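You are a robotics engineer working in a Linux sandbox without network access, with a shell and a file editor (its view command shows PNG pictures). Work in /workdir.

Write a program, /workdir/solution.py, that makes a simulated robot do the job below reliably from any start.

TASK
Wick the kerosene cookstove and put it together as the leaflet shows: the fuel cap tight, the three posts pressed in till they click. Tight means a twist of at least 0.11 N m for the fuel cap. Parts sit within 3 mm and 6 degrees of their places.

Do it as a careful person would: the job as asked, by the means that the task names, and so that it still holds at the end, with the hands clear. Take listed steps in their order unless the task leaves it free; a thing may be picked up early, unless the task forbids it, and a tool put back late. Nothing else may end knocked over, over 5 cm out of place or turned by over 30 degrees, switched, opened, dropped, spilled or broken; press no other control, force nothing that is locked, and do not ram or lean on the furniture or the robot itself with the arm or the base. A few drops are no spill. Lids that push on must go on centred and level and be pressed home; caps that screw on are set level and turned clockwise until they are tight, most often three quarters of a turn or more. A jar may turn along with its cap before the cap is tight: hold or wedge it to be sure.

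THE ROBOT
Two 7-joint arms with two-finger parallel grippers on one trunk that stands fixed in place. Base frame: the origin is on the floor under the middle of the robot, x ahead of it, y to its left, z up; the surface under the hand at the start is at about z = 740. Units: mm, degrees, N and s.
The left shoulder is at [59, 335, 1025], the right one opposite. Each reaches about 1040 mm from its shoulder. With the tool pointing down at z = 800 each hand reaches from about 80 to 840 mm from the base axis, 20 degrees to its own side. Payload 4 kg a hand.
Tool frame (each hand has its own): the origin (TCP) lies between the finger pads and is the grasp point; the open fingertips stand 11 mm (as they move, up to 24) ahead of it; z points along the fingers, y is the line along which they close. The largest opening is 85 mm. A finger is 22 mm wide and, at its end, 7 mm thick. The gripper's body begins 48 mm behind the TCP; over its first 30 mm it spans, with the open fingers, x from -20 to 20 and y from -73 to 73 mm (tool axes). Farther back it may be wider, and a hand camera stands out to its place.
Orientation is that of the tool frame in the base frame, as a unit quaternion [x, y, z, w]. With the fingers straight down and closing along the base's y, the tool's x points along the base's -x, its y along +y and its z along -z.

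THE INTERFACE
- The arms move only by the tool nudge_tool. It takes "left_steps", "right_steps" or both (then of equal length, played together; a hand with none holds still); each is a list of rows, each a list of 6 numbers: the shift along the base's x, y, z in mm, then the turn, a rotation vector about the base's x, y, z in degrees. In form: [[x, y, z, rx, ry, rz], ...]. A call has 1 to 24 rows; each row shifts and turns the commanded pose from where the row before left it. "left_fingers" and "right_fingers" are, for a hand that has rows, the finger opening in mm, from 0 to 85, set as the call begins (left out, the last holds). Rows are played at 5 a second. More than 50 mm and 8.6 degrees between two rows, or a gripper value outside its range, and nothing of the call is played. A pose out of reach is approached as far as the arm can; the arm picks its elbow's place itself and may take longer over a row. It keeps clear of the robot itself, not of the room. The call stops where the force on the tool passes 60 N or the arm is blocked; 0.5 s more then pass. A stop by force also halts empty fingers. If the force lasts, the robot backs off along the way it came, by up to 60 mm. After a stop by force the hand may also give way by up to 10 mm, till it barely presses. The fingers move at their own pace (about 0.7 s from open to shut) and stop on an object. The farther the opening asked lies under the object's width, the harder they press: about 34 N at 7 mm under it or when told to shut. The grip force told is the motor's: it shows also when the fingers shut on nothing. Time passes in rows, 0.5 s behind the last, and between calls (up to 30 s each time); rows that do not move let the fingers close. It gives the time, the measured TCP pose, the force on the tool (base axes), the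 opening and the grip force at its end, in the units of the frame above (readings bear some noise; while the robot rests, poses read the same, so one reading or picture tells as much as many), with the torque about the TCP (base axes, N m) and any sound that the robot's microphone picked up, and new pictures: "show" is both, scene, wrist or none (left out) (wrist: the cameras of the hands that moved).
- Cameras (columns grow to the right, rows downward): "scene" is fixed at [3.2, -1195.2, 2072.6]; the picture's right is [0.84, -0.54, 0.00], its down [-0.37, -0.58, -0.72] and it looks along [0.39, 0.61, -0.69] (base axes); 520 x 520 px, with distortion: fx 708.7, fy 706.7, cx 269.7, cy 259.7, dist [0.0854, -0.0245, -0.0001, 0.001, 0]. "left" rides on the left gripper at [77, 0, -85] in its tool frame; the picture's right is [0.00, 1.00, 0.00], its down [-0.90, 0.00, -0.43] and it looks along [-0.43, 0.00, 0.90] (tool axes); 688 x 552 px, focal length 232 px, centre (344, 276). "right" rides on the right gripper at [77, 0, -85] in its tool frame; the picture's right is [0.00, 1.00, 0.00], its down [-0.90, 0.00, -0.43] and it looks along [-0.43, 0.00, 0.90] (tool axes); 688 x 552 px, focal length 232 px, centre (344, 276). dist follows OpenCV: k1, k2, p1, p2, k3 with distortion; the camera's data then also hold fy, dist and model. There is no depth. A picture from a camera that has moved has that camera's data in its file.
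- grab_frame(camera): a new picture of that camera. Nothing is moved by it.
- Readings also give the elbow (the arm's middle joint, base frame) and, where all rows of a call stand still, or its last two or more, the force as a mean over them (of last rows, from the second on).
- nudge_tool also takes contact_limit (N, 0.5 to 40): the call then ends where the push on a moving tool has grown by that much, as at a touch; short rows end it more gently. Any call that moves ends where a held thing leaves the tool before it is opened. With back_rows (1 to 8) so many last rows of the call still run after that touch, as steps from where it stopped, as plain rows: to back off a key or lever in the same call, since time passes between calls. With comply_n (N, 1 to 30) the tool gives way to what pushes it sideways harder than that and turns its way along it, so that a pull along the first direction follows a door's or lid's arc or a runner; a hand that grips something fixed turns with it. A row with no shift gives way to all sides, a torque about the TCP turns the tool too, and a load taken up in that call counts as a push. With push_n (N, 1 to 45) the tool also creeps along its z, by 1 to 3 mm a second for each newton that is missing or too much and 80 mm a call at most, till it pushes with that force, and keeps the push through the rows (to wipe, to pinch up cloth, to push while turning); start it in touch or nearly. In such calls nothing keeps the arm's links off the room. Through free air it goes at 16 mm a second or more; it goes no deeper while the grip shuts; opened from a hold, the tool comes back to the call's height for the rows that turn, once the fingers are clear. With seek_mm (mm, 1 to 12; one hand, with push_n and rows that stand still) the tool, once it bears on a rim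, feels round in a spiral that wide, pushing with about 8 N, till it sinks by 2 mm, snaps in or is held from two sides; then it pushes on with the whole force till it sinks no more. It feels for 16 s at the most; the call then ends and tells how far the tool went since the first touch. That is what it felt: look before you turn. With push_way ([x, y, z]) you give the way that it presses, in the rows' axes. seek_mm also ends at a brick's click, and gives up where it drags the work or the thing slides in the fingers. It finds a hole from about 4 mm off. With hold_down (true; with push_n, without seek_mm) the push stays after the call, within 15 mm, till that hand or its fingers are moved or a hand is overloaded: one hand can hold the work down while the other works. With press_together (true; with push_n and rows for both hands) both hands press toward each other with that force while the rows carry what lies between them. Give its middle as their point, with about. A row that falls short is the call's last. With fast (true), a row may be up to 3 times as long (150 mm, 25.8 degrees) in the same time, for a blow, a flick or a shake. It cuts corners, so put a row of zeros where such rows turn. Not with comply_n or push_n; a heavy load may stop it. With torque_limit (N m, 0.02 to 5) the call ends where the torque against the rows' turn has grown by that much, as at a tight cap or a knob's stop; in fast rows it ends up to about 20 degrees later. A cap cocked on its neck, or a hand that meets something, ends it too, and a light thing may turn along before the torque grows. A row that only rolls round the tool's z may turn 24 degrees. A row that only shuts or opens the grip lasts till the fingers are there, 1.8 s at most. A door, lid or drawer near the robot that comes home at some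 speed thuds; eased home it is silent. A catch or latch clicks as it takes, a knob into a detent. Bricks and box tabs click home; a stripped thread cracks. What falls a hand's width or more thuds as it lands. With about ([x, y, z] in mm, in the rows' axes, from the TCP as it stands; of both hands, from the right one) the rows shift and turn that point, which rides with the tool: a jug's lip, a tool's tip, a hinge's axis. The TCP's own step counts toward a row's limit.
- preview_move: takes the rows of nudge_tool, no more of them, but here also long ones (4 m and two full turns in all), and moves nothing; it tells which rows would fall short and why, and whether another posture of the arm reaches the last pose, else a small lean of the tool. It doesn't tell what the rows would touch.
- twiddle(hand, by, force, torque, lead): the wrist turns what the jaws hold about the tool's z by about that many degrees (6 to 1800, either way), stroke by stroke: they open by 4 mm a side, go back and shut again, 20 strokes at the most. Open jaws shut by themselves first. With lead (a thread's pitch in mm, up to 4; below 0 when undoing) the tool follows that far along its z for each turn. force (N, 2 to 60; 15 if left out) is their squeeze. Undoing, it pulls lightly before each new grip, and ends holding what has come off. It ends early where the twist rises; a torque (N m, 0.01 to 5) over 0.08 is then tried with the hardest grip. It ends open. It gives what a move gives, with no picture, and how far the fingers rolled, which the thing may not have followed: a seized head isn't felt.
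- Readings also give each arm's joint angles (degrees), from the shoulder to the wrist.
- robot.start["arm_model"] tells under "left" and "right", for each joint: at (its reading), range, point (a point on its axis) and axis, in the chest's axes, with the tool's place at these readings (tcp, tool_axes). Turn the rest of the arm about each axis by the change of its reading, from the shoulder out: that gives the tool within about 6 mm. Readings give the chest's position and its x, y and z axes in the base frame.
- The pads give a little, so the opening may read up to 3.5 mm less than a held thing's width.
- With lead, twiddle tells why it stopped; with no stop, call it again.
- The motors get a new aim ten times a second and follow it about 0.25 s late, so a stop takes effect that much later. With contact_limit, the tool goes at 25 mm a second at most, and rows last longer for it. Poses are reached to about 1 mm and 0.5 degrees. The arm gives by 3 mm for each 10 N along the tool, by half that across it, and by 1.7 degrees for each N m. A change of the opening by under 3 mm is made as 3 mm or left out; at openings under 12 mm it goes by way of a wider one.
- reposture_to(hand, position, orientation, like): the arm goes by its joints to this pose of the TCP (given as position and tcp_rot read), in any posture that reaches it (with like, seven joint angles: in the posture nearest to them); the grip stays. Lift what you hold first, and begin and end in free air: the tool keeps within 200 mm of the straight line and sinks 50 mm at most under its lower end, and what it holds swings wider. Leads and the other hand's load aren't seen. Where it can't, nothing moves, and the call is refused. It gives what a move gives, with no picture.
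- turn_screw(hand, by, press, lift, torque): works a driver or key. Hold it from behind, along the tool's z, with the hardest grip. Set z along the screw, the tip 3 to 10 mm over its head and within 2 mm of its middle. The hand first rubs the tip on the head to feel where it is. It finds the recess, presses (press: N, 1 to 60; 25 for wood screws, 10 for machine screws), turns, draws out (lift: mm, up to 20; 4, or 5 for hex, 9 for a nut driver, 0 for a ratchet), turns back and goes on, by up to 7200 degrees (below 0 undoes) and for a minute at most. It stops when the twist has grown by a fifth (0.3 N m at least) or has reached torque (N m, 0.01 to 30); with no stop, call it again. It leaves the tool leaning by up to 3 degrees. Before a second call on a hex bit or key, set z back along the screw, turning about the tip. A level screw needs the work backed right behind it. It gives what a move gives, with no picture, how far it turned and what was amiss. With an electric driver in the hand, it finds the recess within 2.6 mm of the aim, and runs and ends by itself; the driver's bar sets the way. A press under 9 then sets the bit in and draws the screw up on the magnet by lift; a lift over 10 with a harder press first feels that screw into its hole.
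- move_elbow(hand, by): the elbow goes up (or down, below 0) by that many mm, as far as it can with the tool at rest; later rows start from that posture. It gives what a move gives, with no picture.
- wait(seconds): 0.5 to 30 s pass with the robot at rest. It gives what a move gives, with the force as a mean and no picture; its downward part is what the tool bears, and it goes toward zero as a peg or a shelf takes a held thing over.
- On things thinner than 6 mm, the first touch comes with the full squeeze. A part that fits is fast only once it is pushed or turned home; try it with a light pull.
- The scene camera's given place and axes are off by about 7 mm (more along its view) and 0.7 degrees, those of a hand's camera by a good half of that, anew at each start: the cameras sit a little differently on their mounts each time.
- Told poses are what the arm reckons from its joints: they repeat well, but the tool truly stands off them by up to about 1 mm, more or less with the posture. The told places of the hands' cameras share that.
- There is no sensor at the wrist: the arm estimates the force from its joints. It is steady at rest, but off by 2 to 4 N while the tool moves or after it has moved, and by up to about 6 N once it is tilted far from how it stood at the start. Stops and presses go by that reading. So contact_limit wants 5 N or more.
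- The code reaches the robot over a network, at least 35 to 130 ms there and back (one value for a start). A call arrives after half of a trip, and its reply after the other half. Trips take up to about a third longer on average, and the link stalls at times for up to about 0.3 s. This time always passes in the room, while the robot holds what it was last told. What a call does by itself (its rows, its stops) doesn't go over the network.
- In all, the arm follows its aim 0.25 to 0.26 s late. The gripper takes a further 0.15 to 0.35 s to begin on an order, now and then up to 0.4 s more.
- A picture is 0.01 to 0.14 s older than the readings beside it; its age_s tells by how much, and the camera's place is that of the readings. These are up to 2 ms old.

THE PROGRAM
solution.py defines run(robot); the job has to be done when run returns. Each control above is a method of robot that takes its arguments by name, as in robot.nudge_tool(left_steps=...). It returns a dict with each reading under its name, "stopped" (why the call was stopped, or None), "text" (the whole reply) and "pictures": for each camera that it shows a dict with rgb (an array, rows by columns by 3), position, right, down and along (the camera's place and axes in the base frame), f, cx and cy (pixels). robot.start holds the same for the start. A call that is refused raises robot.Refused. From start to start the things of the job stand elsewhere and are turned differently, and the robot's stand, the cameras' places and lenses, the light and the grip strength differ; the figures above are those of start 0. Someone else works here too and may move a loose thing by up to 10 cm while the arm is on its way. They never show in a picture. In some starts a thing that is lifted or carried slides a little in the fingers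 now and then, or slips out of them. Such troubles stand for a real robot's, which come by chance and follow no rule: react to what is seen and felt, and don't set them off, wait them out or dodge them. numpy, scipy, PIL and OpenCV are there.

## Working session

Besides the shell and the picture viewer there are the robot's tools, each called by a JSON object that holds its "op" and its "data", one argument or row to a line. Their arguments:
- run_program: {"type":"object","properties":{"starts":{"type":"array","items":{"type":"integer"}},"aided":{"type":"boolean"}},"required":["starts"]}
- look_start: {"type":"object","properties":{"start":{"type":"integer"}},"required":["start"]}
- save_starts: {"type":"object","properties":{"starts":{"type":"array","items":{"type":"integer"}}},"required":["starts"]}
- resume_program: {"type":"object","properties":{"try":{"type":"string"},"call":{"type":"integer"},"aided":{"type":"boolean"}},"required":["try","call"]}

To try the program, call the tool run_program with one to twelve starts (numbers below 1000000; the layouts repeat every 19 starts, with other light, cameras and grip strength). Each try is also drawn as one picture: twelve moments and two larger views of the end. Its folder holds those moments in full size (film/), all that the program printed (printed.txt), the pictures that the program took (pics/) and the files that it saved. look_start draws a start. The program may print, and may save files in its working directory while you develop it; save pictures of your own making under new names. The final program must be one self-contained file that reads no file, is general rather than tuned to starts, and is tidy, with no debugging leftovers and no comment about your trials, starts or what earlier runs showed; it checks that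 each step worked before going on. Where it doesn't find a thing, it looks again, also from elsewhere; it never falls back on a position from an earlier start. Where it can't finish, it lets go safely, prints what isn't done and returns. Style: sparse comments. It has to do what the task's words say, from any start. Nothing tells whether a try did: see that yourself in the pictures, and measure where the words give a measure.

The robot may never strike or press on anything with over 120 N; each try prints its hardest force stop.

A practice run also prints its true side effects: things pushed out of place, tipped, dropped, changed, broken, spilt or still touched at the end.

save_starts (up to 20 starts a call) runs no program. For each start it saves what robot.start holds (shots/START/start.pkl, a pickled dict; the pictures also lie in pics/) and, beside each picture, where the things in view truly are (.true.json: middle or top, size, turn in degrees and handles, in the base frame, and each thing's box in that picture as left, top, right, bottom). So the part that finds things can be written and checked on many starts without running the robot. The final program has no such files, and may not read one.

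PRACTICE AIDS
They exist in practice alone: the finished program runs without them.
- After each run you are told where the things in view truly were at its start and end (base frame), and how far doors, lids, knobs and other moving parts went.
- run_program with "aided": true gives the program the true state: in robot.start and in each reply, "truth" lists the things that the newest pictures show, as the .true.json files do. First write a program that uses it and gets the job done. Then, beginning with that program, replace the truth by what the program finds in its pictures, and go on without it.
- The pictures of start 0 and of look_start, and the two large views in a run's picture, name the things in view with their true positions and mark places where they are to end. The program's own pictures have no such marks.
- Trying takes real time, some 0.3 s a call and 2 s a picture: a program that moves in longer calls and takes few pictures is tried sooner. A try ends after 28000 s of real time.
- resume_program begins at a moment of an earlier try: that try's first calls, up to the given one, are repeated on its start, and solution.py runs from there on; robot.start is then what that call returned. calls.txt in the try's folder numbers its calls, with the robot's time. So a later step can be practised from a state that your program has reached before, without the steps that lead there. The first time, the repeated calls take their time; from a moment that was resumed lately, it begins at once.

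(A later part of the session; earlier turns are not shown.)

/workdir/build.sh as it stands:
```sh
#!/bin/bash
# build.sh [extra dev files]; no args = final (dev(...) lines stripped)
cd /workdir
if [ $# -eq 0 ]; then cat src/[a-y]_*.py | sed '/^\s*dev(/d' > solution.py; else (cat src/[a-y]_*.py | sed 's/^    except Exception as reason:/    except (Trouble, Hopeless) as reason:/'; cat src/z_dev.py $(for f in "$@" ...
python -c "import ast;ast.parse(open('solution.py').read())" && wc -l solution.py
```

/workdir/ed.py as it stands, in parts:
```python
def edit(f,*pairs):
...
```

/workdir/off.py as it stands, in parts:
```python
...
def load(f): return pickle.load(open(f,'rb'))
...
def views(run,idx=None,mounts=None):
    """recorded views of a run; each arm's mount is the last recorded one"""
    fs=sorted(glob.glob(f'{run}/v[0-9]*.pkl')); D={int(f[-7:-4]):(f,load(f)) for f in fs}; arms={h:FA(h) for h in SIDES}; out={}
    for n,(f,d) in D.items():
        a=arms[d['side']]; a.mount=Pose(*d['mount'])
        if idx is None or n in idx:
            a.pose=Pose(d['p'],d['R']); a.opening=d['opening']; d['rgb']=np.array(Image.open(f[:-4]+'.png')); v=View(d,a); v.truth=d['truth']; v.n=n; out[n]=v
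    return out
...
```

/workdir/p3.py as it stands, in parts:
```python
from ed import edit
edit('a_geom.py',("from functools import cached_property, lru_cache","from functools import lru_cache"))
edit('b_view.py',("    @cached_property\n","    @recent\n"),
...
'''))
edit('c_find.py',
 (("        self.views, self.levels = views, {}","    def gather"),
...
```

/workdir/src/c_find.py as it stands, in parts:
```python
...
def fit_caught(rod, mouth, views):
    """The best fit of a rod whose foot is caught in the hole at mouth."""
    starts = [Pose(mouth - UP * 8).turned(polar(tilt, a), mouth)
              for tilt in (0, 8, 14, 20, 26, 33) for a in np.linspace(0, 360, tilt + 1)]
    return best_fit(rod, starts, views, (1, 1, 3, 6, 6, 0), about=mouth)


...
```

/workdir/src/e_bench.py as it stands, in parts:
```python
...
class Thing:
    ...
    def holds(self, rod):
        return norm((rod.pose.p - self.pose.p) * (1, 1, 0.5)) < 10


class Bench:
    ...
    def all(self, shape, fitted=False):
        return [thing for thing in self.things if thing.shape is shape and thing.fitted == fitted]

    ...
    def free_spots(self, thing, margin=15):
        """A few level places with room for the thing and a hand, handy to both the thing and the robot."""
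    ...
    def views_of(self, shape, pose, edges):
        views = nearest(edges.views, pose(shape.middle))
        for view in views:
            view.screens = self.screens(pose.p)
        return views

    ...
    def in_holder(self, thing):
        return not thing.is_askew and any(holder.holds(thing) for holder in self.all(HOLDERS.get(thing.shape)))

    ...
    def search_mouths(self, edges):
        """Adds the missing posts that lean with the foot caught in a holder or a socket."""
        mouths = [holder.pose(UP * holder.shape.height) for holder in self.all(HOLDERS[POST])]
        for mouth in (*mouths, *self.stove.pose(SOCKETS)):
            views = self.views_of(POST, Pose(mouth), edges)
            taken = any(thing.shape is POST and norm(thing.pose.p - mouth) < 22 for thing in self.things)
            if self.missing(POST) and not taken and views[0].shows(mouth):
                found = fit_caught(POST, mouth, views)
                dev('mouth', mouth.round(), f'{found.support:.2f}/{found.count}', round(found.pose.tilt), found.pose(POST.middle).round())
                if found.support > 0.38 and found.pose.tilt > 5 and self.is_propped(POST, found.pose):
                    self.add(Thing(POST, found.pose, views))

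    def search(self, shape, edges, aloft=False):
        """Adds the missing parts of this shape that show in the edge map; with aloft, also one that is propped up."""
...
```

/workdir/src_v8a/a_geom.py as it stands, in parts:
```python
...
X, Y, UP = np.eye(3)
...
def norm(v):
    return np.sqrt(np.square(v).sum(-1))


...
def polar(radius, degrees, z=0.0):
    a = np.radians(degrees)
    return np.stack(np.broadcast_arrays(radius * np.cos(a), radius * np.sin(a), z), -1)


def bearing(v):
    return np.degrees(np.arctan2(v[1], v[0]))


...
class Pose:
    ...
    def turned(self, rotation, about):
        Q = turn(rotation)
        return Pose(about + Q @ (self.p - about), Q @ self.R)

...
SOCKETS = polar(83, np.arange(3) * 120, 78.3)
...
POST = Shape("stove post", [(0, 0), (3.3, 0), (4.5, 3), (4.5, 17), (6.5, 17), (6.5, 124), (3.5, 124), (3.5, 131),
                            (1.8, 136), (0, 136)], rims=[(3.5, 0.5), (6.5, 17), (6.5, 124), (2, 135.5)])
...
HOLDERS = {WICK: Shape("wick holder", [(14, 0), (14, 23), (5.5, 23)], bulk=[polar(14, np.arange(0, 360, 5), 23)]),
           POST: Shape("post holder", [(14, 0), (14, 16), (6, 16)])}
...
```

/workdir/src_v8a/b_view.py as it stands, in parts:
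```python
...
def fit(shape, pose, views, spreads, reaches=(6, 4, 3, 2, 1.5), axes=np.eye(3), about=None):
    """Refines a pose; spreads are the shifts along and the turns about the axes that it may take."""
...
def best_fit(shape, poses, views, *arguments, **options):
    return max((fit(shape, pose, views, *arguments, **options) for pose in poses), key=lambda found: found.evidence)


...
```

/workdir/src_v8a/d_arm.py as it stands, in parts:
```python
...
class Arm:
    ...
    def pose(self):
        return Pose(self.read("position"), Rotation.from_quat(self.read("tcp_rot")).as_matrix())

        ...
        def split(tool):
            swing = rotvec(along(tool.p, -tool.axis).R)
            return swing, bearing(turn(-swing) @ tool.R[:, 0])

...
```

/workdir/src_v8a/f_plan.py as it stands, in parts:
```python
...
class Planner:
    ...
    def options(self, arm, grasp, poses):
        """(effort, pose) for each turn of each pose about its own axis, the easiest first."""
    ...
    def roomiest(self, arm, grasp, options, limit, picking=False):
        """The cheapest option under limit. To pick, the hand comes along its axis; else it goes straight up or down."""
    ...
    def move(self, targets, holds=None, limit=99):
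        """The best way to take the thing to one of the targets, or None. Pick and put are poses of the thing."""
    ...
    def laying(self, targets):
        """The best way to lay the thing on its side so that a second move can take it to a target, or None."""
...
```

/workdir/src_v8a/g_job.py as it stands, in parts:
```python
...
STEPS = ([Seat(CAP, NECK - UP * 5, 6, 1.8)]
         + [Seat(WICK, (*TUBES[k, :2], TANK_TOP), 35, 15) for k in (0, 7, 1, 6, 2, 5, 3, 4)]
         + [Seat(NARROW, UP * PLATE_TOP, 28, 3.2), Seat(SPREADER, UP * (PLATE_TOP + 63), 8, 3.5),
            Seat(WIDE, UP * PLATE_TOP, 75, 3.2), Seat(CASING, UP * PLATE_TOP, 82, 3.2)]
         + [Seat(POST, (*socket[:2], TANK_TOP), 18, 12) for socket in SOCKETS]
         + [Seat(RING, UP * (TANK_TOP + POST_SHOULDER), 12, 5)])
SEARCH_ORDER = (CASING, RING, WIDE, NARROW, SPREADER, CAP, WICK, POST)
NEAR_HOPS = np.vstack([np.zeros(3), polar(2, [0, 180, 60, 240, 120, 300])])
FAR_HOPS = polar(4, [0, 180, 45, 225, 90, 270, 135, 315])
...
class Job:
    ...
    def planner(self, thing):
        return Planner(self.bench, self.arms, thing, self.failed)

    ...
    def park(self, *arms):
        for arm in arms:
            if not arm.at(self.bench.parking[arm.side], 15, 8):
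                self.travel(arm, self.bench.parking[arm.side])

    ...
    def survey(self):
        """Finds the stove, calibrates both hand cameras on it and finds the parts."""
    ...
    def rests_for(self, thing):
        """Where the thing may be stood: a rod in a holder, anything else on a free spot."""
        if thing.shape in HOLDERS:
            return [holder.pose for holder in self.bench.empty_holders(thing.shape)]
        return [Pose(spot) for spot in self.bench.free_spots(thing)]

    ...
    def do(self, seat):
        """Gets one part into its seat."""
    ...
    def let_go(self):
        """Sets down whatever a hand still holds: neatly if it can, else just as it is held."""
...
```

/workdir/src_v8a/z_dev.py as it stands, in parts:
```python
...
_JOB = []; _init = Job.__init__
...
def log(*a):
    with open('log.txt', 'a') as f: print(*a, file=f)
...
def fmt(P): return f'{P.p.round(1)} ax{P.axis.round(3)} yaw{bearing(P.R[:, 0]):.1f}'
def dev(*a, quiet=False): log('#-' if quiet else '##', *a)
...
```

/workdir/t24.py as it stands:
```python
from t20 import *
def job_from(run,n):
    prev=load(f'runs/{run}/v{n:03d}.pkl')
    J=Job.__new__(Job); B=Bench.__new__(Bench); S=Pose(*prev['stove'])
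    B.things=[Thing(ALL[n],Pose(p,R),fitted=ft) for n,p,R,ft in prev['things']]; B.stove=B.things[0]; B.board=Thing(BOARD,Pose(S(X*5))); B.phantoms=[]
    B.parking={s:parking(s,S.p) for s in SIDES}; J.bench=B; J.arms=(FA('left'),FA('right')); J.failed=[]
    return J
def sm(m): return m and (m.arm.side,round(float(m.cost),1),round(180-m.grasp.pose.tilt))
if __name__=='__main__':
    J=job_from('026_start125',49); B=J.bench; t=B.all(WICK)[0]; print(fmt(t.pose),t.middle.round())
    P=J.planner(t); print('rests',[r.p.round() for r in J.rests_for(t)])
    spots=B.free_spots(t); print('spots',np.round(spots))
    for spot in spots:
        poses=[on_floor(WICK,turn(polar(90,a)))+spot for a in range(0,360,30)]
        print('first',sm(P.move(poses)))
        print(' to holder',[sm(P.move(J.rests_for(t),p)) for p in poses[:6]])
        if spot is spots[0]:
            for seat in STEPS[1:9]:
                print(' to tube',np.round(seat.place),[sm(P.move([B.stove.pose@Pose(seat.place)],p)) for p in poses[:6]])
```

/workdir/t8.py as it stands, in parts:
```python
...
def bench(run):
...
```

```bash
cd /workdir && grep -E '^##|^view' runs/042_start223/log.txt | sed -n '/DROP/,$p' | awk '/^view/{v=$2;next}{print v, $0}' | awk '$1>=85' | grep -v mouth | cut -c1-190 | head -70; grep -n -i -E 'stopped|blocked' runs/042_start223/log.txt | cut -c1-330 | tail -30
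```

```text
85 ## search stove post [0.53 0.53 0.53 0.39 0.18 0.09 0.08 0.06]
85 ## perch stove post [(np.float64(0.53), 271, [-29, -149, 6], 90), (np.float64(0.51), 274, [-30, -150, 12], 93)]
85 ## plan stove post ('left', 4.4, 45) [ 692.3 -258.7  758.3] ax[-0.999 -0.036  0.   ] yaw-87.9
86 ## again stove post 0.43 [-1.4  1.3  0. ] err[-22.   -1.8  -0.7] tilt 90.0/90
87 ## load stove post nominal err[-0.8 -1.4 21.6] tilt 0.1/180
87 ## stove 0.59/121 [-1.7 -1.2  0. ]
87 ## lower stove post [0. 0. 0.] [ 0.5  0.3 27.7]
87 ## lower stove post [2. 0. 0.] [-2.  -0.6 27.9]
87 ## lower stove post [-2.  0.  0.] [ 2.4  0.6 28. ]
87 ## lower stove post [1.  1.7 0. ] [-1.7 -2.  27.7]
87 ## lower stove post [-1.  -1.7  0. ] [ 1.5  0.8 27.9]
87 ## lower stove post [-1.   1.7  0. ] [-0.1 -2.5 27.6]
87 ## lower stove post [ 1.  -1.7  0. ] [ 0.2  1.9 27.7]
87 ## lower stove post [0. 0. 0.] [-0.  -0.7 27.6]
87 ## lower stove post [2. 0. 0.] [-1.7 -0.  27.3]
87 ## lower stove post [-2.  0.  0.] [ 2.3 -0.3 27.3]
87 ## lower stove post [1.  1.7 0. ] [-0.5 -2.1 27.4]
87 ## lower stove post [-1.  -1.7  0. ] [ 1.6  1.6 27.7]
87 ## lower stove post [-1.   1.7  0. ] [ 0.9 -1.8 27.4]
87 ## lower stove post [ 1.  -1.7  0. ] [-0.8  1.4 27.3]
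87 ## lower stove post [4. 0. 0.] [-3.5 -0.  27.3]
87 ## lower stove post [-4.  0.  0.] [ 4.5 -0.7 27.5]
87 ## lower stove post [2.8 2.8 0. ] [-2.7 -2.4 27.1]
87 ## lower stove post [-2.8 -2.8  0. ] [ 2.4  2.5 27.3]
87 ## lower stove post [0. 4. 0.] [ 0.3 -3.4 27.1]
87 ## lower stove post [-0. -4.  0.] [ 0.6  3.5 27.2]
87 ## lower stove post [-2.8  2.8  0. ] [ 2.6 -3.1 27.2]
87 ## lower stove post [ 2.8 -2.8  0. ] [-2.1  2.8 27.5]
88 ## load stove post nominal err[ 0.1 -0.3 21.8] tilt 0.1/179
88 ## lower stove post [0. 0. 0.] [-0.4 -1.3 28. ]
88 ## lower stove post [2. 0. 0.] [ 0.2  1.7 28.2]
88 ## lower stove post [-2.  0.  0.] [-0.8 -2.4 27.9]
88 ## lower stove post [1.  1.7 0. ] [-1.2  0.3 28.1]
88 ## lower stove post [-1.  -1.7  0. ] [ 2.2 -0.6 28.2]
88 ## lower stove post [-1.   1.7  0. ] [-1.7 -1.4 28.1]
88 ## lower stove post [ 1.  -1.7  0. ] [ 2.3  1.3 28.3]
88 ## lower stove post [0. 0. 0.] [ 0.1 -1.  27.8]
88 ## lower stove post [2. 0. 0.] [ 0.3  2.3 28.3]
88 ## lower stove post [-2.  0.  0.] [-0.1 -2.5 28.3]
88 ## lower stove post [1.  1.7 0. ] [-1.2  0.7 28.2]
88 ## lower stove post [-1.  -1.7  0. ] [ 1.9 -1.6 28.2]
88 ## lower stove post [-1.   1.7  0. ] [-2.5 -1.8 27.9]
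88 ## lower stove post [ 1.  -1.7  0. ] [ 2.2  1.1 28.3]
88 ## lower stove post [4. 0. 0.] [ 0.8  4.  28.4]
88 ## lower stove post [-4.  0.  0.] [ 0.8 -3.9 28.2]
88 ## lower stove post [2.8 2.8 0. ] [-3.1  2.5 28. ]
88 ## lower stove post [-2.8 -2.8  0. ] [ 2.5 -3.9 28.1]
88 ## lower stove post [0. 4. 0.] [-3.9  0.2 28.1]
88 ## lower stove post [-0. -4.  0.] [ 2.6 -1.1 28.5]
88 ## lower stove post [-2.8  2.8  0. ] [-0.1 -1.6 28.5]
88 ## lower stove post [ 2.8 -2.8  0. ] [ 3.2  3.2 28.6]
92 ## search stove post [0.64 0.64 0.64 0.64 0.29 0.24 0.07]
92 ## perch stove post []
92 ## plan stove post ('right', 3.5, 45) [ 482.8 -142.1  746.5] ax[-0.143 -0.99   0.   ] yaw-8.2
93 ## again stove post 0.63 [-0.5  0.2  0.1] err[ 0.1 -0.3 -0.4] tilt 90.0/90
94 ## load stove post nominal err[0.3 0.5 0.3] tilt 0.1/1
94 ## stove 0.69/80 [-2.  -0.3  0. ]
94 ## lower stove post [0. 0. 0.] [0.2 0.  1.7]
906:421 nudge l 18 {'contact_limit': 7.0} t 871.3 (4.7) [610.0, -184.4, 933.9] F [-0.9, 2.4, -1.3] T [-0.36, -0.36, -0.26] o 14.0 q [62, 51, 11, 64, 41, 45, -82] ["stopped in row 8 (left hand): the force on the tool changed by as much as was asked; the commanded pose now lies on the row's line, as far along as th"]
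913:424 nudge l 17 {'contact_limit': 7.0} t 874.9 (3.4) [615.1, -179.5, 934.1] F [-0.2, 1.9, -1.8] T [-0.37, -0.2, -0.25] o 14.0 q [61, 51, 11, 65, 41, 44, -81] ["stopped in row 5 (left hand): the force on the tool changed by as much as was asked; the commanded pose now lies on the row's line, as far along as th"]
920:427 nudge l 18 {'contact_limit': 7.0} t 878.8 (4.1) [613.0, -185.4, 933.9] F [-0.9, 3.4, -3.4] T [-0.41, -0.48, -0.33] o 14.0 q [61, 51, 10, 64, 40, 45, -80] ["stopped in row 7 (left hand): the force on the tool changed by as much as was asked; the commanded pose now lies on the row's line, as far along as th"]
931:432 nudge l 17 {'contact_limit': 7.0} t 884.5 (4.5) [613.3, -178.5, 934.0] F [0.1, 1.0, 0.1] T [-0.58, -0.14, -0.27] o 13.6 q [62, 50, 11, 65, 41, 44, -82] ["stopped in row 8 (left hand): the force on the tool changed by as much as was asked; the commanded pose now lies on the row's line, as far along as th"]
942:437 nudge l 18 {'contact_limit': 7.0} t 890.3 (3.8) [615.3, -185.1, 934.0] F [-1.4, 1.8, -1.1] T [-0.21, -0.25, -0.22] o 13.2 q [62, 51, 11, 64, 40, 45, -81] ["stopped in row 7 (left hand): the force on the tool changed by as much as was asked; the commanded pose now lies on the row's line, as far along as th"]
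953:442 nudge l 18 {'contact_limit': 7.0} t 895.7 (3.3) [610.6, -179.2, 934.3] F [-1.6, 0.5, -1.2] T [-0.42, -0.48, -0.31] o 13.2 q [62, 50, 11, 65, 40, 44, -81] ["stopped in row 6 (left hand): the force on the tool changed by as much as was asked; the commanded pose now lies on the row's line, as far along as th"]
973:452 nudge l 14 {'contact_limit': 7.0} t 911.4 (3.5) [564.6, -250.9, 874.8] F [-1.3, 2.2, -0.8] T [-0.33, -0.16, -0.03] o 13.2 q [29, 57, -13, 64, -41, 38, 85] ["stopped in row 6 (left hand): the force on the tool changed by as much as was asked; the commanded pose now lies on the row's line, as far along as th"]
984:457 nudge l 18 {'contact_limit': 7.0} t 916.8 (4.1) [565.2, -247.9, 875.0] F [-2.3, 0.0, -1.1] T [-0.2, -0.16, 0.17] o 13.2 q [29, 57, -13, 64, -41, 38, 84] ["stopped in row 7 (left hand): the force on the tool changed by as much as was asked; the commanded pose now lies on the row's line, as far along as th"]
995:462 nudge l 18 {'contact_limit': 7.0} t 922.1 (3.7) [564.2, -252.0, 874.7] F [-1.6, 1.3, -2.3] T [-0.39, -0.18, 0.04] o 13.2 q [29, 57, -14, 64, -41, 38, 84] ["stopped in row 7 (left hand): the force on the tool changed by as much as was asked; the commanded pose now lies on the row's line, as far along as th"]
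1004:466 nudge l 18 {'contact_limit': 7.0} t 926.7 (3.5) [563.8, -249.3, 874.9] F [-0.7, 1.6, 0.1] T [-0.23, -0.15, 0.05] o 13.2 q [28, 57, -14, 64, -40, 38, 84] ["stopped in row 7 (left hand): the force on the tool changed by as much as was asked; the commanded pose now lies on the row's line, as far along as th"]
1015:471 nudge l 18 {'contact_limit': 7.0} t 931.8 (3.8) [567.2, -250.2, 875.0] F [-3.3, 1.7, -1.0] T [-0.28, -0.07, 0.03] o 13.6 q [28, 58, -14, 63, -40, 39, 83] ["stopped in row 6 (left hand): the force on the tool changed by as much as was asked; the commanded pose now lies on the row's line, as far along as th"]
1024:475 nudge l 18 {'contact_limit': 7.0} t 936.3 (2.9) [563.3, -251.0, 874.9] F [-1.1, -0.2, -1.2] T [-0.19, -0.03, -0.04] o 13.2 q [28, 57, -15, 64, -40, 38, 84] ["stopped in row 7 (left hand): the force on the tool changed by as much as was asked; the commanded pose now lies on the row's line, as far along as th"]
1033:479 nudge l 18 {'contact_limit': 7.0} t 940.8 (3.4) [567.3, -248.3, 875.1] F [-2.3, 1.8, 0.7] T [-0.2, 0.0, 0.03] o 13.6 q [28, 58, -14, 63, -39, 39, 83] ["stopped in row 6 (left hand): the force on the tool changed by as much as was asked; the commanded pose now lies on the row's line, as far along as th"]
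1044:484 nudge l 18 {'contact_limit': 7.0} t 946.2 (3.8) [565.1, -250.6, 874.6] F [-1.1, 1.5, -1.9] T [-0.33, 0.1, -0.09] o 13.2 q [28, 58, -16, 64, -40, 37, 84] ["stopped in row 7 (left hand): the force on the tool changed by as much as was asked; the commanded pose now lies on the row's line, as far along as th"]
1053:488 nudge l 18 {'contact_limit': 7.0} t 950.2 (3.5) [565.3, -247.3, 875.1] F [-2.3, 2.1, -1.0] T [-0.43, -0.05, -0.02] o 13.2 q [28, 57, -15, 64, -39, 38, 83] ["stopped in row 6 (left hand): the force on the tool changed by as much as was asked; the commanded pose now lies on the row's line, as far along as th"]
1064:493 nudge l 18 {'contact_limit': 7.0} t 957.3 (3.1) [564.9, -252.1, 875.1] F [-1.4, 2.2, -1.5] T [-0.37, -0.12, 0.04] o 13.2 q [28, 58, -16, 64, -39, 37, 83] ["stopped in row 6 (left hand): the force on the tool changed by as much as was asked; the commanded pose now lies on the row's line, as far along as th"]
1071:496 nudge l 18 {'contact_limit': 7.0} t 960.8 (2.9) [563.8, -248.9, 875.0] F [-1.3, 1.5, -1.1] T [-0.38, -0.11, -0.03] o 13.2 q [28, 57, -15, 64, -38, 38, 82] ["stopped in row 6 (left hand): the force on the tool changed by as much as was asked; the commanded pose now lies on the row's line, as far along as th"]
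1082:501 nudge l 18 {'contact_limit': 7.0} t 966.2 (3.7) [566.9, -251.2, 875.0] F [-1.7, 2.3, -2.1] T [-0.49, 0.05, -0.07] o 13.6 q [28, 58, -16, 63, -38, 38, 82] ["stopped in row 7 (left hand): the force on the tool changed by as much as was asked; the commanded pose now lies on the row's line, as far along as th"]
1093:506 nudge l 18 {'contact_limit': 7.0} t 971.8 (3.1) [562.5, -251.4, 874.7] F [-0.7, 1.2, -1.2] T [-0.23, -0.07, -0.05] o 13.2 q [28, 57, -16, 64, -38, 37, 83] ["stopped in row 7 (left hand): the force on the tool changed by as much as was asked; the commanded pose now lies on the row's line, as far along as th"]
1104:511 nudge l 18 {'contact_limit': 7.0} t 976.9 (3.4) [567.2, -248.5, 875.1] F [-2.1, 3.0, -0.9] T [-0.53, 0.08, -0.1] o 13.6 q [28, 58, -16, 63, -37, 38, 81] ["stopped in row 6 (left hand): the force on the tool changed by as much as was asked; the commanded pose now lies on the row's line, as far along as th"]
1111:514 nudge l 18 {'contact_limit': 7.0} t 981.6 (3.9) [565.8, -245.6, 875.2] F [-1.5, 1.3, -0.3] T [-0.25, 0.09, -0.05] o 13.6 q [27, 57, -17, 64, -37, 37, 82] ["stopped in row 8 (left hand): the force on the tool changed by as much as was asked; the commanded pose now lies on the row's line, as far along as th"]
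1120:518 nudge l 18 {'contact_limit': 7.0} t 986.4 (3.6) [565.8, -253.5, 875.0] F [-2.5, 0.5, 0.5] T [0.07, 0.02, -0.03] o 13.2 q [28, 58, -16, 63, -37, 38, 81] ["stopped in row 7 (left hand): the force on the tool changed by as much as was asked; the commanded pose now lies on the row's line, as far along as th"]
1131:523 nudge l 18 {'contact_limit': 7.0} t 992.6 (3.0) [561.9, -247.1, 874.8] F [0.7, 0.8, 0.6] T [-0.17, -0.01, -0.13] o 13.2 q [27, 57, -18, 65, -37, 36, 83] ["stopped in row 7 (left hand): the force on the tool changed by as much as was asked; the commanded pose now lies on the row's line, as far along as th"]
1142:528 nudge l 18 {'contact_limit': 7.0} t 998.3 (3.9) [567.5, -253.5, 874.9] F [-1.5, 1.8, -1.6] T [-0.32, 0.27, -0.18] o 13.6 q [27, 58, -17, 62, -36, 38, 81] ["stopped in row 7 (left hand): the force on the tool changed by as much as was asked; the commanded pose now lies on the row's line, as far along as th"]
1153:533 nudge l 18 {'contact_limit': 7.0} t 1003.7 (3.0) [561.1, -249.4, 874.9] F [-0.3, 0.8, 0.7] T [-0.21, -0.1, 0.06] o 13.2 q [27, 57, -17, 64, -36, 37, 81] ["stopped in row 6 (left hand): the force on the tool changed by as much as was asked; the commanded pose now lies on the row's line, as far along as th"]
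1164:538 nudge l 18 {'contact_limit': 7.0} t 1009.1 (4.0) [567.6, -250.7, 875.3] F [-3.4, 2.5, -1.3] T [-0.33, 0.22, -0.06] o 13.6 q [27, 58, -17, 63, -35, 38, 81] ["stopped in row 6 (left hand): the force on the tool changed by as much as was asked; the commanded pose now lies on the row's line, as far along as th"]
1175:543 nudge l 18 {'contact_limit': 7.0} t 1014.3 (3.4) [564.9, -251.2, 875.3] F [-2.3, 0.2, -1.3] T [-0.18, -0.17, 0.18] o 13.2 q [27, 58, -18, 64, -36, 36, 81] ["stopped in row 6 (left hand): the force on the tool changed by as much as was asked; the commanded pose now lies on the row's line, as far along as th"]
1186:548 nudge l 18 {'contact_limit': 7.0} t 1019.3 (3.5) [568.2, -246.4, 875.4] F [-3.7, 1.0, -0.2] T [-0.12, -0.12, 0.12] o 13.6 q [26, 58, -18, 63, -35, 38, 81] ["stopped in row 5 (left hand): the force on the tool changed by as much as was asked; the commanded pose now lies on the row's line, as far along as th"]
1197:553 nudge l 9 {'contact_limit': 7.0} t 1027.4 (1.3) [418.7, -259.7, 858.4] F [-0.9, 1.3, -0.8] T [-0.27, -0.02, -0.02] o 13.2 q [27, 52, -31, 90, -40, 12, 87] ["stopped in row 4 (left hand): the force on the tool changed by as much as was asked; the commanded pose now lies on the row's line, as far along as th"]
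1264:583 nudge r 13 {'contact_limit': 7.0} t 1107.7 (5.4) [620.0, -167.3, 908.5] F [2.6, 1.6, 2.9] T [-0.17, 0.39, -0.13] o 14.0 q [57, 45, 32, 90, 31, 44, -101] ["stopped in row 13 (right hand): the force on the tool changed by as much as was asked; the commanded pose now lies on the row's line, as far along as "]
```

View /workdir/runs/042_start223/v081.png

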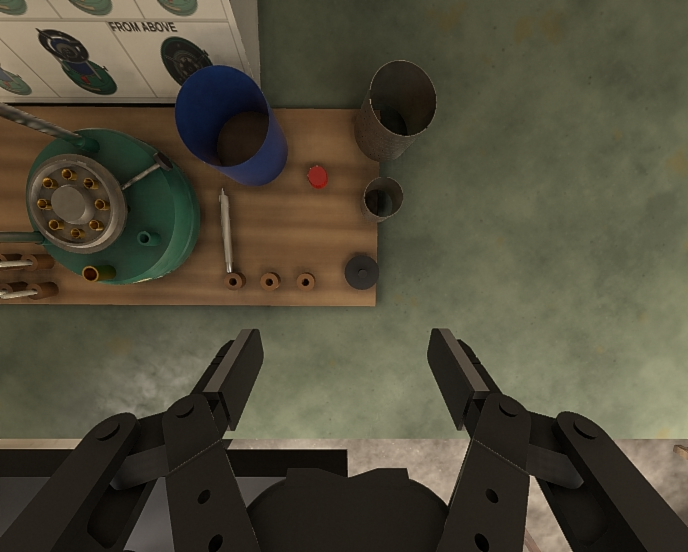

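```bash
cd /workdir && cat > t47.py <<'EOF'
from t24 import *
J=job_from('042_start223',77); B=J.bench
t=[t for t in B.all(POST) if t.pose.tilt>60][0]; print(fmt(t.pose),[(o.shape.name,o.pose.p.round().tolist()) for o in B.things if o.shape in (POST,HOLDERS[POST])])
P=J.planner(t); rests=J.rests_for(t); print(len(rests))
for g,st in P.holds(t.pose):
    for arm in J.arms:
        o=P.options(arm,g,st)
        if o:
            c,p=P.roomiest(arm,g,o,99,True)
            print(arm.side,round(180-g.pose.tilt),g.pose.p.round(),len(o),round(o[0][0],1),round(c,1))
spots=B.free_spots(t,48)[:2]+B.free_spots(t); print(np.round(spots))
t0=time.time(); print(sm(P.laying(rests)),time.time()-t0)
EOF
python t47.py
```

```text
[ 577.5 -261.   758.5] ax[1.    0.028 0.   ] yaw-88.4 [('post holder', [566.0, -390.0, 752.0]), ('post holder', [565.0, -269.0, 752.0]), ('post holder', [565.0, -330.0, 752.0]), ('stove post', [578.0, -261.0, 758.0]), ('stove post', [758.0, -109.0, 812.0])]
3
right 72 [-22.   0.  43.] 5 0.3 inf
right 72 [-22.   0.  75.] 1 1.2 inf
left 90 [-20.   0.  36.] 3 0.6 inf
right 90 [-20.   0.  36.] 9 0.0 inf
left 90 [-20.   0.  68.] 2 0.8 inf
right 90 [-20.   0.  68.] 9 0.0 inf
left 90 [-20.   0. 101.] 2 1.1 inf
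right 90 [-20.   0. 101.] 8 0.0 inf
left 108 [-15.   0.  28.] 2 1.1 inf
right 108 [-15.   0.  28.] 8 0.0 inf
left 108 [-15.   0.  60.] 4 1.7 inf
right 108 [-15.   0.  60.] 9 0.0 inf
left 108 [-15.   0.  93.] 3 1.4 inf
right 108 [-15.   0.  93.] 9 0.0 inf
right 72 [22.  0. 43.] 1 2.7 inf
left 90 [20.  0. 36.] 1 2.3 inf
right 90 [20.  0. 36.] 6 1.0 inf
right 90 [20.  0. 68.] 6 1.2 inf
right 90 [ 20.   0. 101.] 4 1.6 inf
left 108 [15.  0. 28.] 2 1.9 inf
right 108 [15.  0. 28.] 8 0.4 inf
left 108 [15.  0. 60.] 3 2.6 inf
right 108 [15.  0. 60.] 8 0.5 inf
left 108 [15.  0. 93.] 2 2.7 inf
right 108 [15.  0. 93.] 7 0.7 inf
[[ 460. -189.  740.]
 [ 460. -309.  740.]
 [ 480. -189.  740.]
 [ 480. -309.  740.]
 [ 520. -569.  740.]
 [ 480.  -69.  740.]]
None 10.586149454116821
```

```bash
cd /workdir && cat > t48.py <<'EOF'
from t24 import *
import re
def caught(rod,mouth,views):
    def stance(tilt,a): return Pose(mouth-UP*min(15,120/max(tilt,1))).turned(polar(tilt,a),mouth)
    def refined(starts,reaches): return sorted((fit(rod,s,views,(1,1,2,4,4,0),reaches,about=mouth) for s in starts),key=lambda f:-f.evidence)
    rough=refined([stance(t,a) for t in (0,8,14,19,24,31) for a in np.linspace(0,360,t+1)],(6,4,3,2,1.5))
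    fine=refined([f.pose.turned(n,mouth) for f in rough[:3] for n in polar(2,np.arange(0,360,60))]+[rough[0].pose],(3,2,1.5,1.5))
    return rough[0],fine[0]
for run in ('042_start3','042_start223'):
    seen=set()
    for l in open(f'runs/{run}/log.txt'):
        if l.startswith('view'): v=int(l.split()[1])
        if l.startswith('## mouth') and v<76:
            mouth=np.array([float(x) for x in re.search(r'\[(.*?)\]',l).group(1).split()])
            V=list(views('runs/'+run,set(range(v-3,v+1))).values()); J=job_from(run,v); B=J.bench
            mouth=min([h.pose(UP*16) for h in B.all(HOLDERS[POST])]+list(B.stove.pose(SOCKETS)),key=lambda m:norm(m-mouth))
            class E: views=V
            vs=B.views_of(POST,Pose(mouth),E); t0=time.time(); a,b=caught(POST,mouth,vs)
            T=[x for w in V for x in w.truth if x['name']=='stove post']; T=min(T,key=lambda x:norm(b.pose(POST.middle)-x['centre']))
            print(run[4:],v,mouth.round(),l.split(']')[1].split()[0],'->',f'{a.support:.2f} {b.support:.2f}/{b.count} ev {b.evidence:.0f} tilt {b.pose.tilt:.0f}/{T["tilt"]}',(b.pose(POST.middle)-T['centre']).round(1),round(time.time()-t0,1),flush=True)
EOF
python t48.py
```

```text
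start3 24 [ 515. -270.  768.] 0.36/262 -> 0.35 0.48/262 ev 48 tilt 20/20 [0.7 0.4 0.6] 3.7
start3 24 [ 708. -110.  830.] 0.32/203 -> 0.30 0.30/189 ev 1 tilt 23/20 [196.7 153.2  64.5] 3.3
start3 24 [584. -38. 830.] 0.28/232 -> 0.29 0.29/252 ev -3 tilt 1/20 [ 48.7 226.9  56.9] 5.7
start3 24 [ 584. -182.  830.] 0.27/263 -> 0.28 0.32/261 ev 6 tilt 9/20 [57.3 84.4 55.2] 3.9
start3 29 [ 515. -270.  768.] 0.51/271 -> 0.39 0.52/271 ev 59 tilt 20/20 [0.8 0.1 0.3] 3.6
start3 34 [ 515. -331.  768.] 0.37/262 -> 0.52 0.53/265 ev 61 tilt 17/17 [ 0.4 -0.6  0.7] 3.7
start3 34 [ 708. -110.  830.] 0.32/60 -> 0.32 0.35/55 ev 3 tilt 35/21 [200.  133.   56.4] 2.9
start3 34 [584. -38. 830.] 0.29/108 -> 0.34 0.34/104 ev 4 tilt 22/21 [ 60.6 246.5  63.1] 5.0
start3 34 [ 584. -182.  830.] 0.28/192 -> 0.30 0.31/199 ev 2 tilt 33/21 [80.8 85.4 58.2] 3.6
start3 39 [ 515. -331.  768.] 0.53/268 -> 0.54 0.54/270 ev 65 tilt 19/19 [ 0.3 -0.9 -0.5] 3.7
start3 44 [ 515. -391.  768.] 0.35/264 -> 0.54 0.55/264 ev 65 tilt 20/19 [ 29.4 -61.1   0.8] 3.9
start3 44 [ 708. -110.  830.] 0.35/104 -> 0.33 0.34/119 ev 5 tilt 19/21 [187.  142.1  65. ] 2.9
start3 44 [ 584. -182.  830.] 0.31/223 -> 0.29 0.30/237 ev 0 tilt 32/21 [79.7 76.8 58.8] 3.4
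start3 49 [ 515. -391.  768.] 0.60/263 -> 0.60 0.60/266 ev 80 tilt 20/19 [ 29.1 -61.7   1.9] 3.7
start223 24 [ 565. -269.  768.] 0.34/264 -> 0.59 0.59/262 ev 75 tilt 22/22 [0.8 0.  0.4] 2.9
start223 24 [ 758. -109.  830.] 0.29/199 -> 0.32 0.32/201 ev 5 tilt 3/22 [173.9 146.6  57.2] 3.1
start223 24 [634. -38. 830.] 0.26/251 -> 0.28 0.28/233 ev -5 tilt 24/22 [ 47.5 246.4  63.5] 5.0
start223 24 [ 634. -181.  830.] 0.27/280 -> 0.29 0.30/264 ev -1 tilt 9/22 [41.2 80.1 59.5] 3.6
start223 29 [ 565. -269.  768.] 0.35/264 -> 0.59 0.59/269 ev 78 tilt 22/22 [ 0.7 -0.3  1.1] 3.2
start223 29 [ 758. -109.  830.] 0.34/162 -> 0.34 0.34/170 ev 7 tilt 8/22 [167.3 144.9  57.4] 3.2
start223 29 [634. -38. 830.] 0.26/219 -> 0.25 0.25/205 ev -10 tilt 28/22 [ 37.1 248.7  61.7] 5.4
start223 29 [ 634. -181.  830.] 0.26/281 -> 0.31 0.30/266 ev 1 tilt 8/22 [52.9 71.6 57.9] 3.8
start223 34 [ 565. -269.  768.] 0.36/265 -> 0.61 0.62/269 ev 85 tilt 22/22 [ 0.4 -0.3  0.3] 3.2
start223 34 [ 758. -109.  830.] 0.34/161 -> 0.33 0.35/120 ev 6 tilt 35/22 [208.7 148.   57.2] 3.1
start223 34 [634. -38. 830.] 0.25/224 -> 0.26 0.26/220 ev -8 tilt 9/22 [ 40.3 222.6  56.4] 5.0
start223 34 [ 634. -181.  830.] 0.25/233 -> 0.28 0.30/262 ev 1 tilt 7/22 [51.2 71.4 56.9] 3.7
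start223 38 [ 758. -109.  830.] 0.45/91 -> 0.33 0.40/89 ev 8 tilt 32/22 [160.4 180.8  58.9] 2.9
start223 43 [ 565. -269.  768.] 0.41/109 -> 0.45 0.59/72 ev 21 tilt 22/22 [-0.9 -0.9  0.4] 2.5
start223 48 [ 565. -330.  768.] 0.43/224 -> 0.50 0.54/224 ev 54 tilt 23/23 [1.  0.5 0. ] 3.4
start223 53 [ 566. -390.  768.] 0.40/263 -> 0.55 0.55/263 ev 65 tilt 20/24 [-32.1 -90.2   1.3] 3.7
start223 58 [ 565. -269.  768.] 0.59/262 -> 0.58 0.59/262 ev 76 tilt 23/24 [0.6 0.3 0.5] 2.8
start223 63 [ 565. -269.  768.] 0.26/239 -> 0.23 0.30/229 ev -1 tilt 5/24 [-14.6  36.1  -1.7] 2.8
start223 63 [ 758. -109.  830.] 0.29/195 -> 0.30 0.30/198 ev 1 tilt 9/90 [118.1 143.2 121.4] 3.0
start223 63 [634. -38. 830.] 0.25/224 -> 0.29 0.29/264 ev -2 tilt 1/90 [-12.8 220.9 122.8] 5.0
start223 63 [ 634. -181.  830.] 0.27/261 -> 0.28 0.30/269 ev -1 tilt 9/90 [ -6.4  83.  124.8] 3.6
start223 68 [ 565. -330.  768.] 0.30/264 -> 0.26 0.46/268 ev 43 tilt 23/24 [0.8 0.8 0.2] 3.3
start223 68 [ 758. -109.  830.] 0.30/192 -> 0.30 0.30/170 ev -0 tilt 26/90 [139.2 142.1 127.9] 3.0
start223 68 [634. -38. 830.] 0.26/185 -> 0.29 0.30/203 ev 1 tilt 7/90 [-15.3 215.6 122.7] 5.1
start223 68 [ 634. -181.  830.] 0.26/280 -> 0.28 0.30/273 ev -1 tilt 7/90 [ -6.8  74.4 123.9] 3.5
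start223 73 [ 565. -330.  768.] 0.49/264 -> 0.31 0.49/265 ev 51 tilt 24/24 [0.3 0.6 1.8] 3.3
```

```bash
cd /workdir && python - <<'EOF'
from ed import edit
edit('c_find.py',
('''    starts = [Pose(mouth - UP * 8).turned(polar(tilt, a), mouth)
              for tilt in (0, 8, 14, 20, 26, 33) for a in np.linspace(0, 360, tilt + 1)]
    return best_fit(rod, starts, views, (1, 1, 3, 6, 6, 0), about=mouth)
''','''    spreads = (1, 1, 2, 4, 4, 0)
    starts = [Pose(mouth - UP * 120 / tilt).turned(polar(tilt, a), mouth)
              for tilt in (8, 14, 19, 24, 31) for a in np.linspace(0, 360, tilt, endpoint=False)]
    rough = sorted((fit(rod, start, views, spreads, about=mouth) for start in starts), key=lambda f: -f.evidence)
    starts = [found.pose.turned(nudge, mouth) for found in rough[:3] for nudge in HEXAGON * 2]
    return best_fit(rod, starts, views, spreads, (3, 2, 1.5, 1.5), about=mouth)
'''))
edit('e_bench.py',("found.support > 0.38 and found.pose.tilt > 5","found.evidence > 18 and found.pose.tilt > 5"))
edit('g_job.py',("NEAR_HOPS = np.vstack([np.zeros(3), polar(2, [0, 180, 60, 240, 120, 300])])","NEAR_HOPS = HEXAGON * 2"))
edit('a_geom.py',('''def bearing(v):''','''HEXAGON = np.vstack([np.zeros(3), polar(1, [0, 180, 60, 240, 120, 300])])


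def bearing(v):'''))
EOF
for s in $(seq 200 223); do f=$(ls -d runs/*_start$s | head -1); echo "$s: $(grep -E 'slipped' $f/printed.txt | sed 's/ slipped.*//; s/the //' | tr '\n' ',') $(grep -c Stopped $f/printed.txt)"; done
```

```text
200: burner casing, 0
201:  0
202:  0
203:  0
204:  0
205:  0
206:  0
207: wide flame sleeve,wide flame sleeve,burner casing, 0
208: wide flame sleeve,wick, 1
209:  0
210:  0
211:  0
212:  0
213:  0
214: narrow flame sleeve,pot ring,pot ring, 0
215: fuel cap,wick, 1
216:  0
217: wick,burner casing, 0
218:  0
219: wide flame sleeve,burner casing,pot ring, 0
220:  0
221:  0
222:  0
223: stove post, 1
```

```bash
cd /workdir && cat > x_pdrop.py <<'EOF'


_DROPS = {POST: 3}; _LEFT = [None]; _RNG = []
_pick, _play = Job.pick, Arm.play
def _droppick(self, thing, move):
    held = self.bench.in_holder(thing)
    _pick(self, thing, move); sh = thing.shape; _LEFT[0] = None
    if not _RNG: _RNG.append(np.random.default_rng(int(abs(move.arm.pose.p.sum()) * 10)))
    if _DROPS.get(sh) and held:
        _DROPS[sh] -= 1; _LEFT[0] = int(_RNG[0].integers(2, 14))
def _dropplay(self, rows, fingers=None, **options):
    if self.load and _LEFT[0] is not None:
        if len(rows) > _LEFT[0] or options:
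            k = 0 if options else _LEFT[0]; _LEFT[0] = None
            if k: _play(self, rows[:k], fingers)
            dev('DROP', self.load.shape.name, (self.pose(self.load.pose.p) - _JOB[0].bench.stove.pose.p).round())
            _play(self, [np.zeros(6)] * 2, self.load.grasp.width + 10)
            return _play(self, [np.zeros(6)], 0)
        _LEFT[0] -= len(rows)
    return _play(self, rows, fingers, **options)
Job.pick, Arm.play = _droppick, _dropplay
def run(robot):
    job = Job(robot); job.survey()
    try:
        for seat in STEPS[12:16]: job.do(seat)
    except Hopeless as e: print('HOPELESS', e)
    job.let_go(); job.park(*job.arms)
EOF
./build.sh x_pdrop.py
```

```text
1899 solution.py
```

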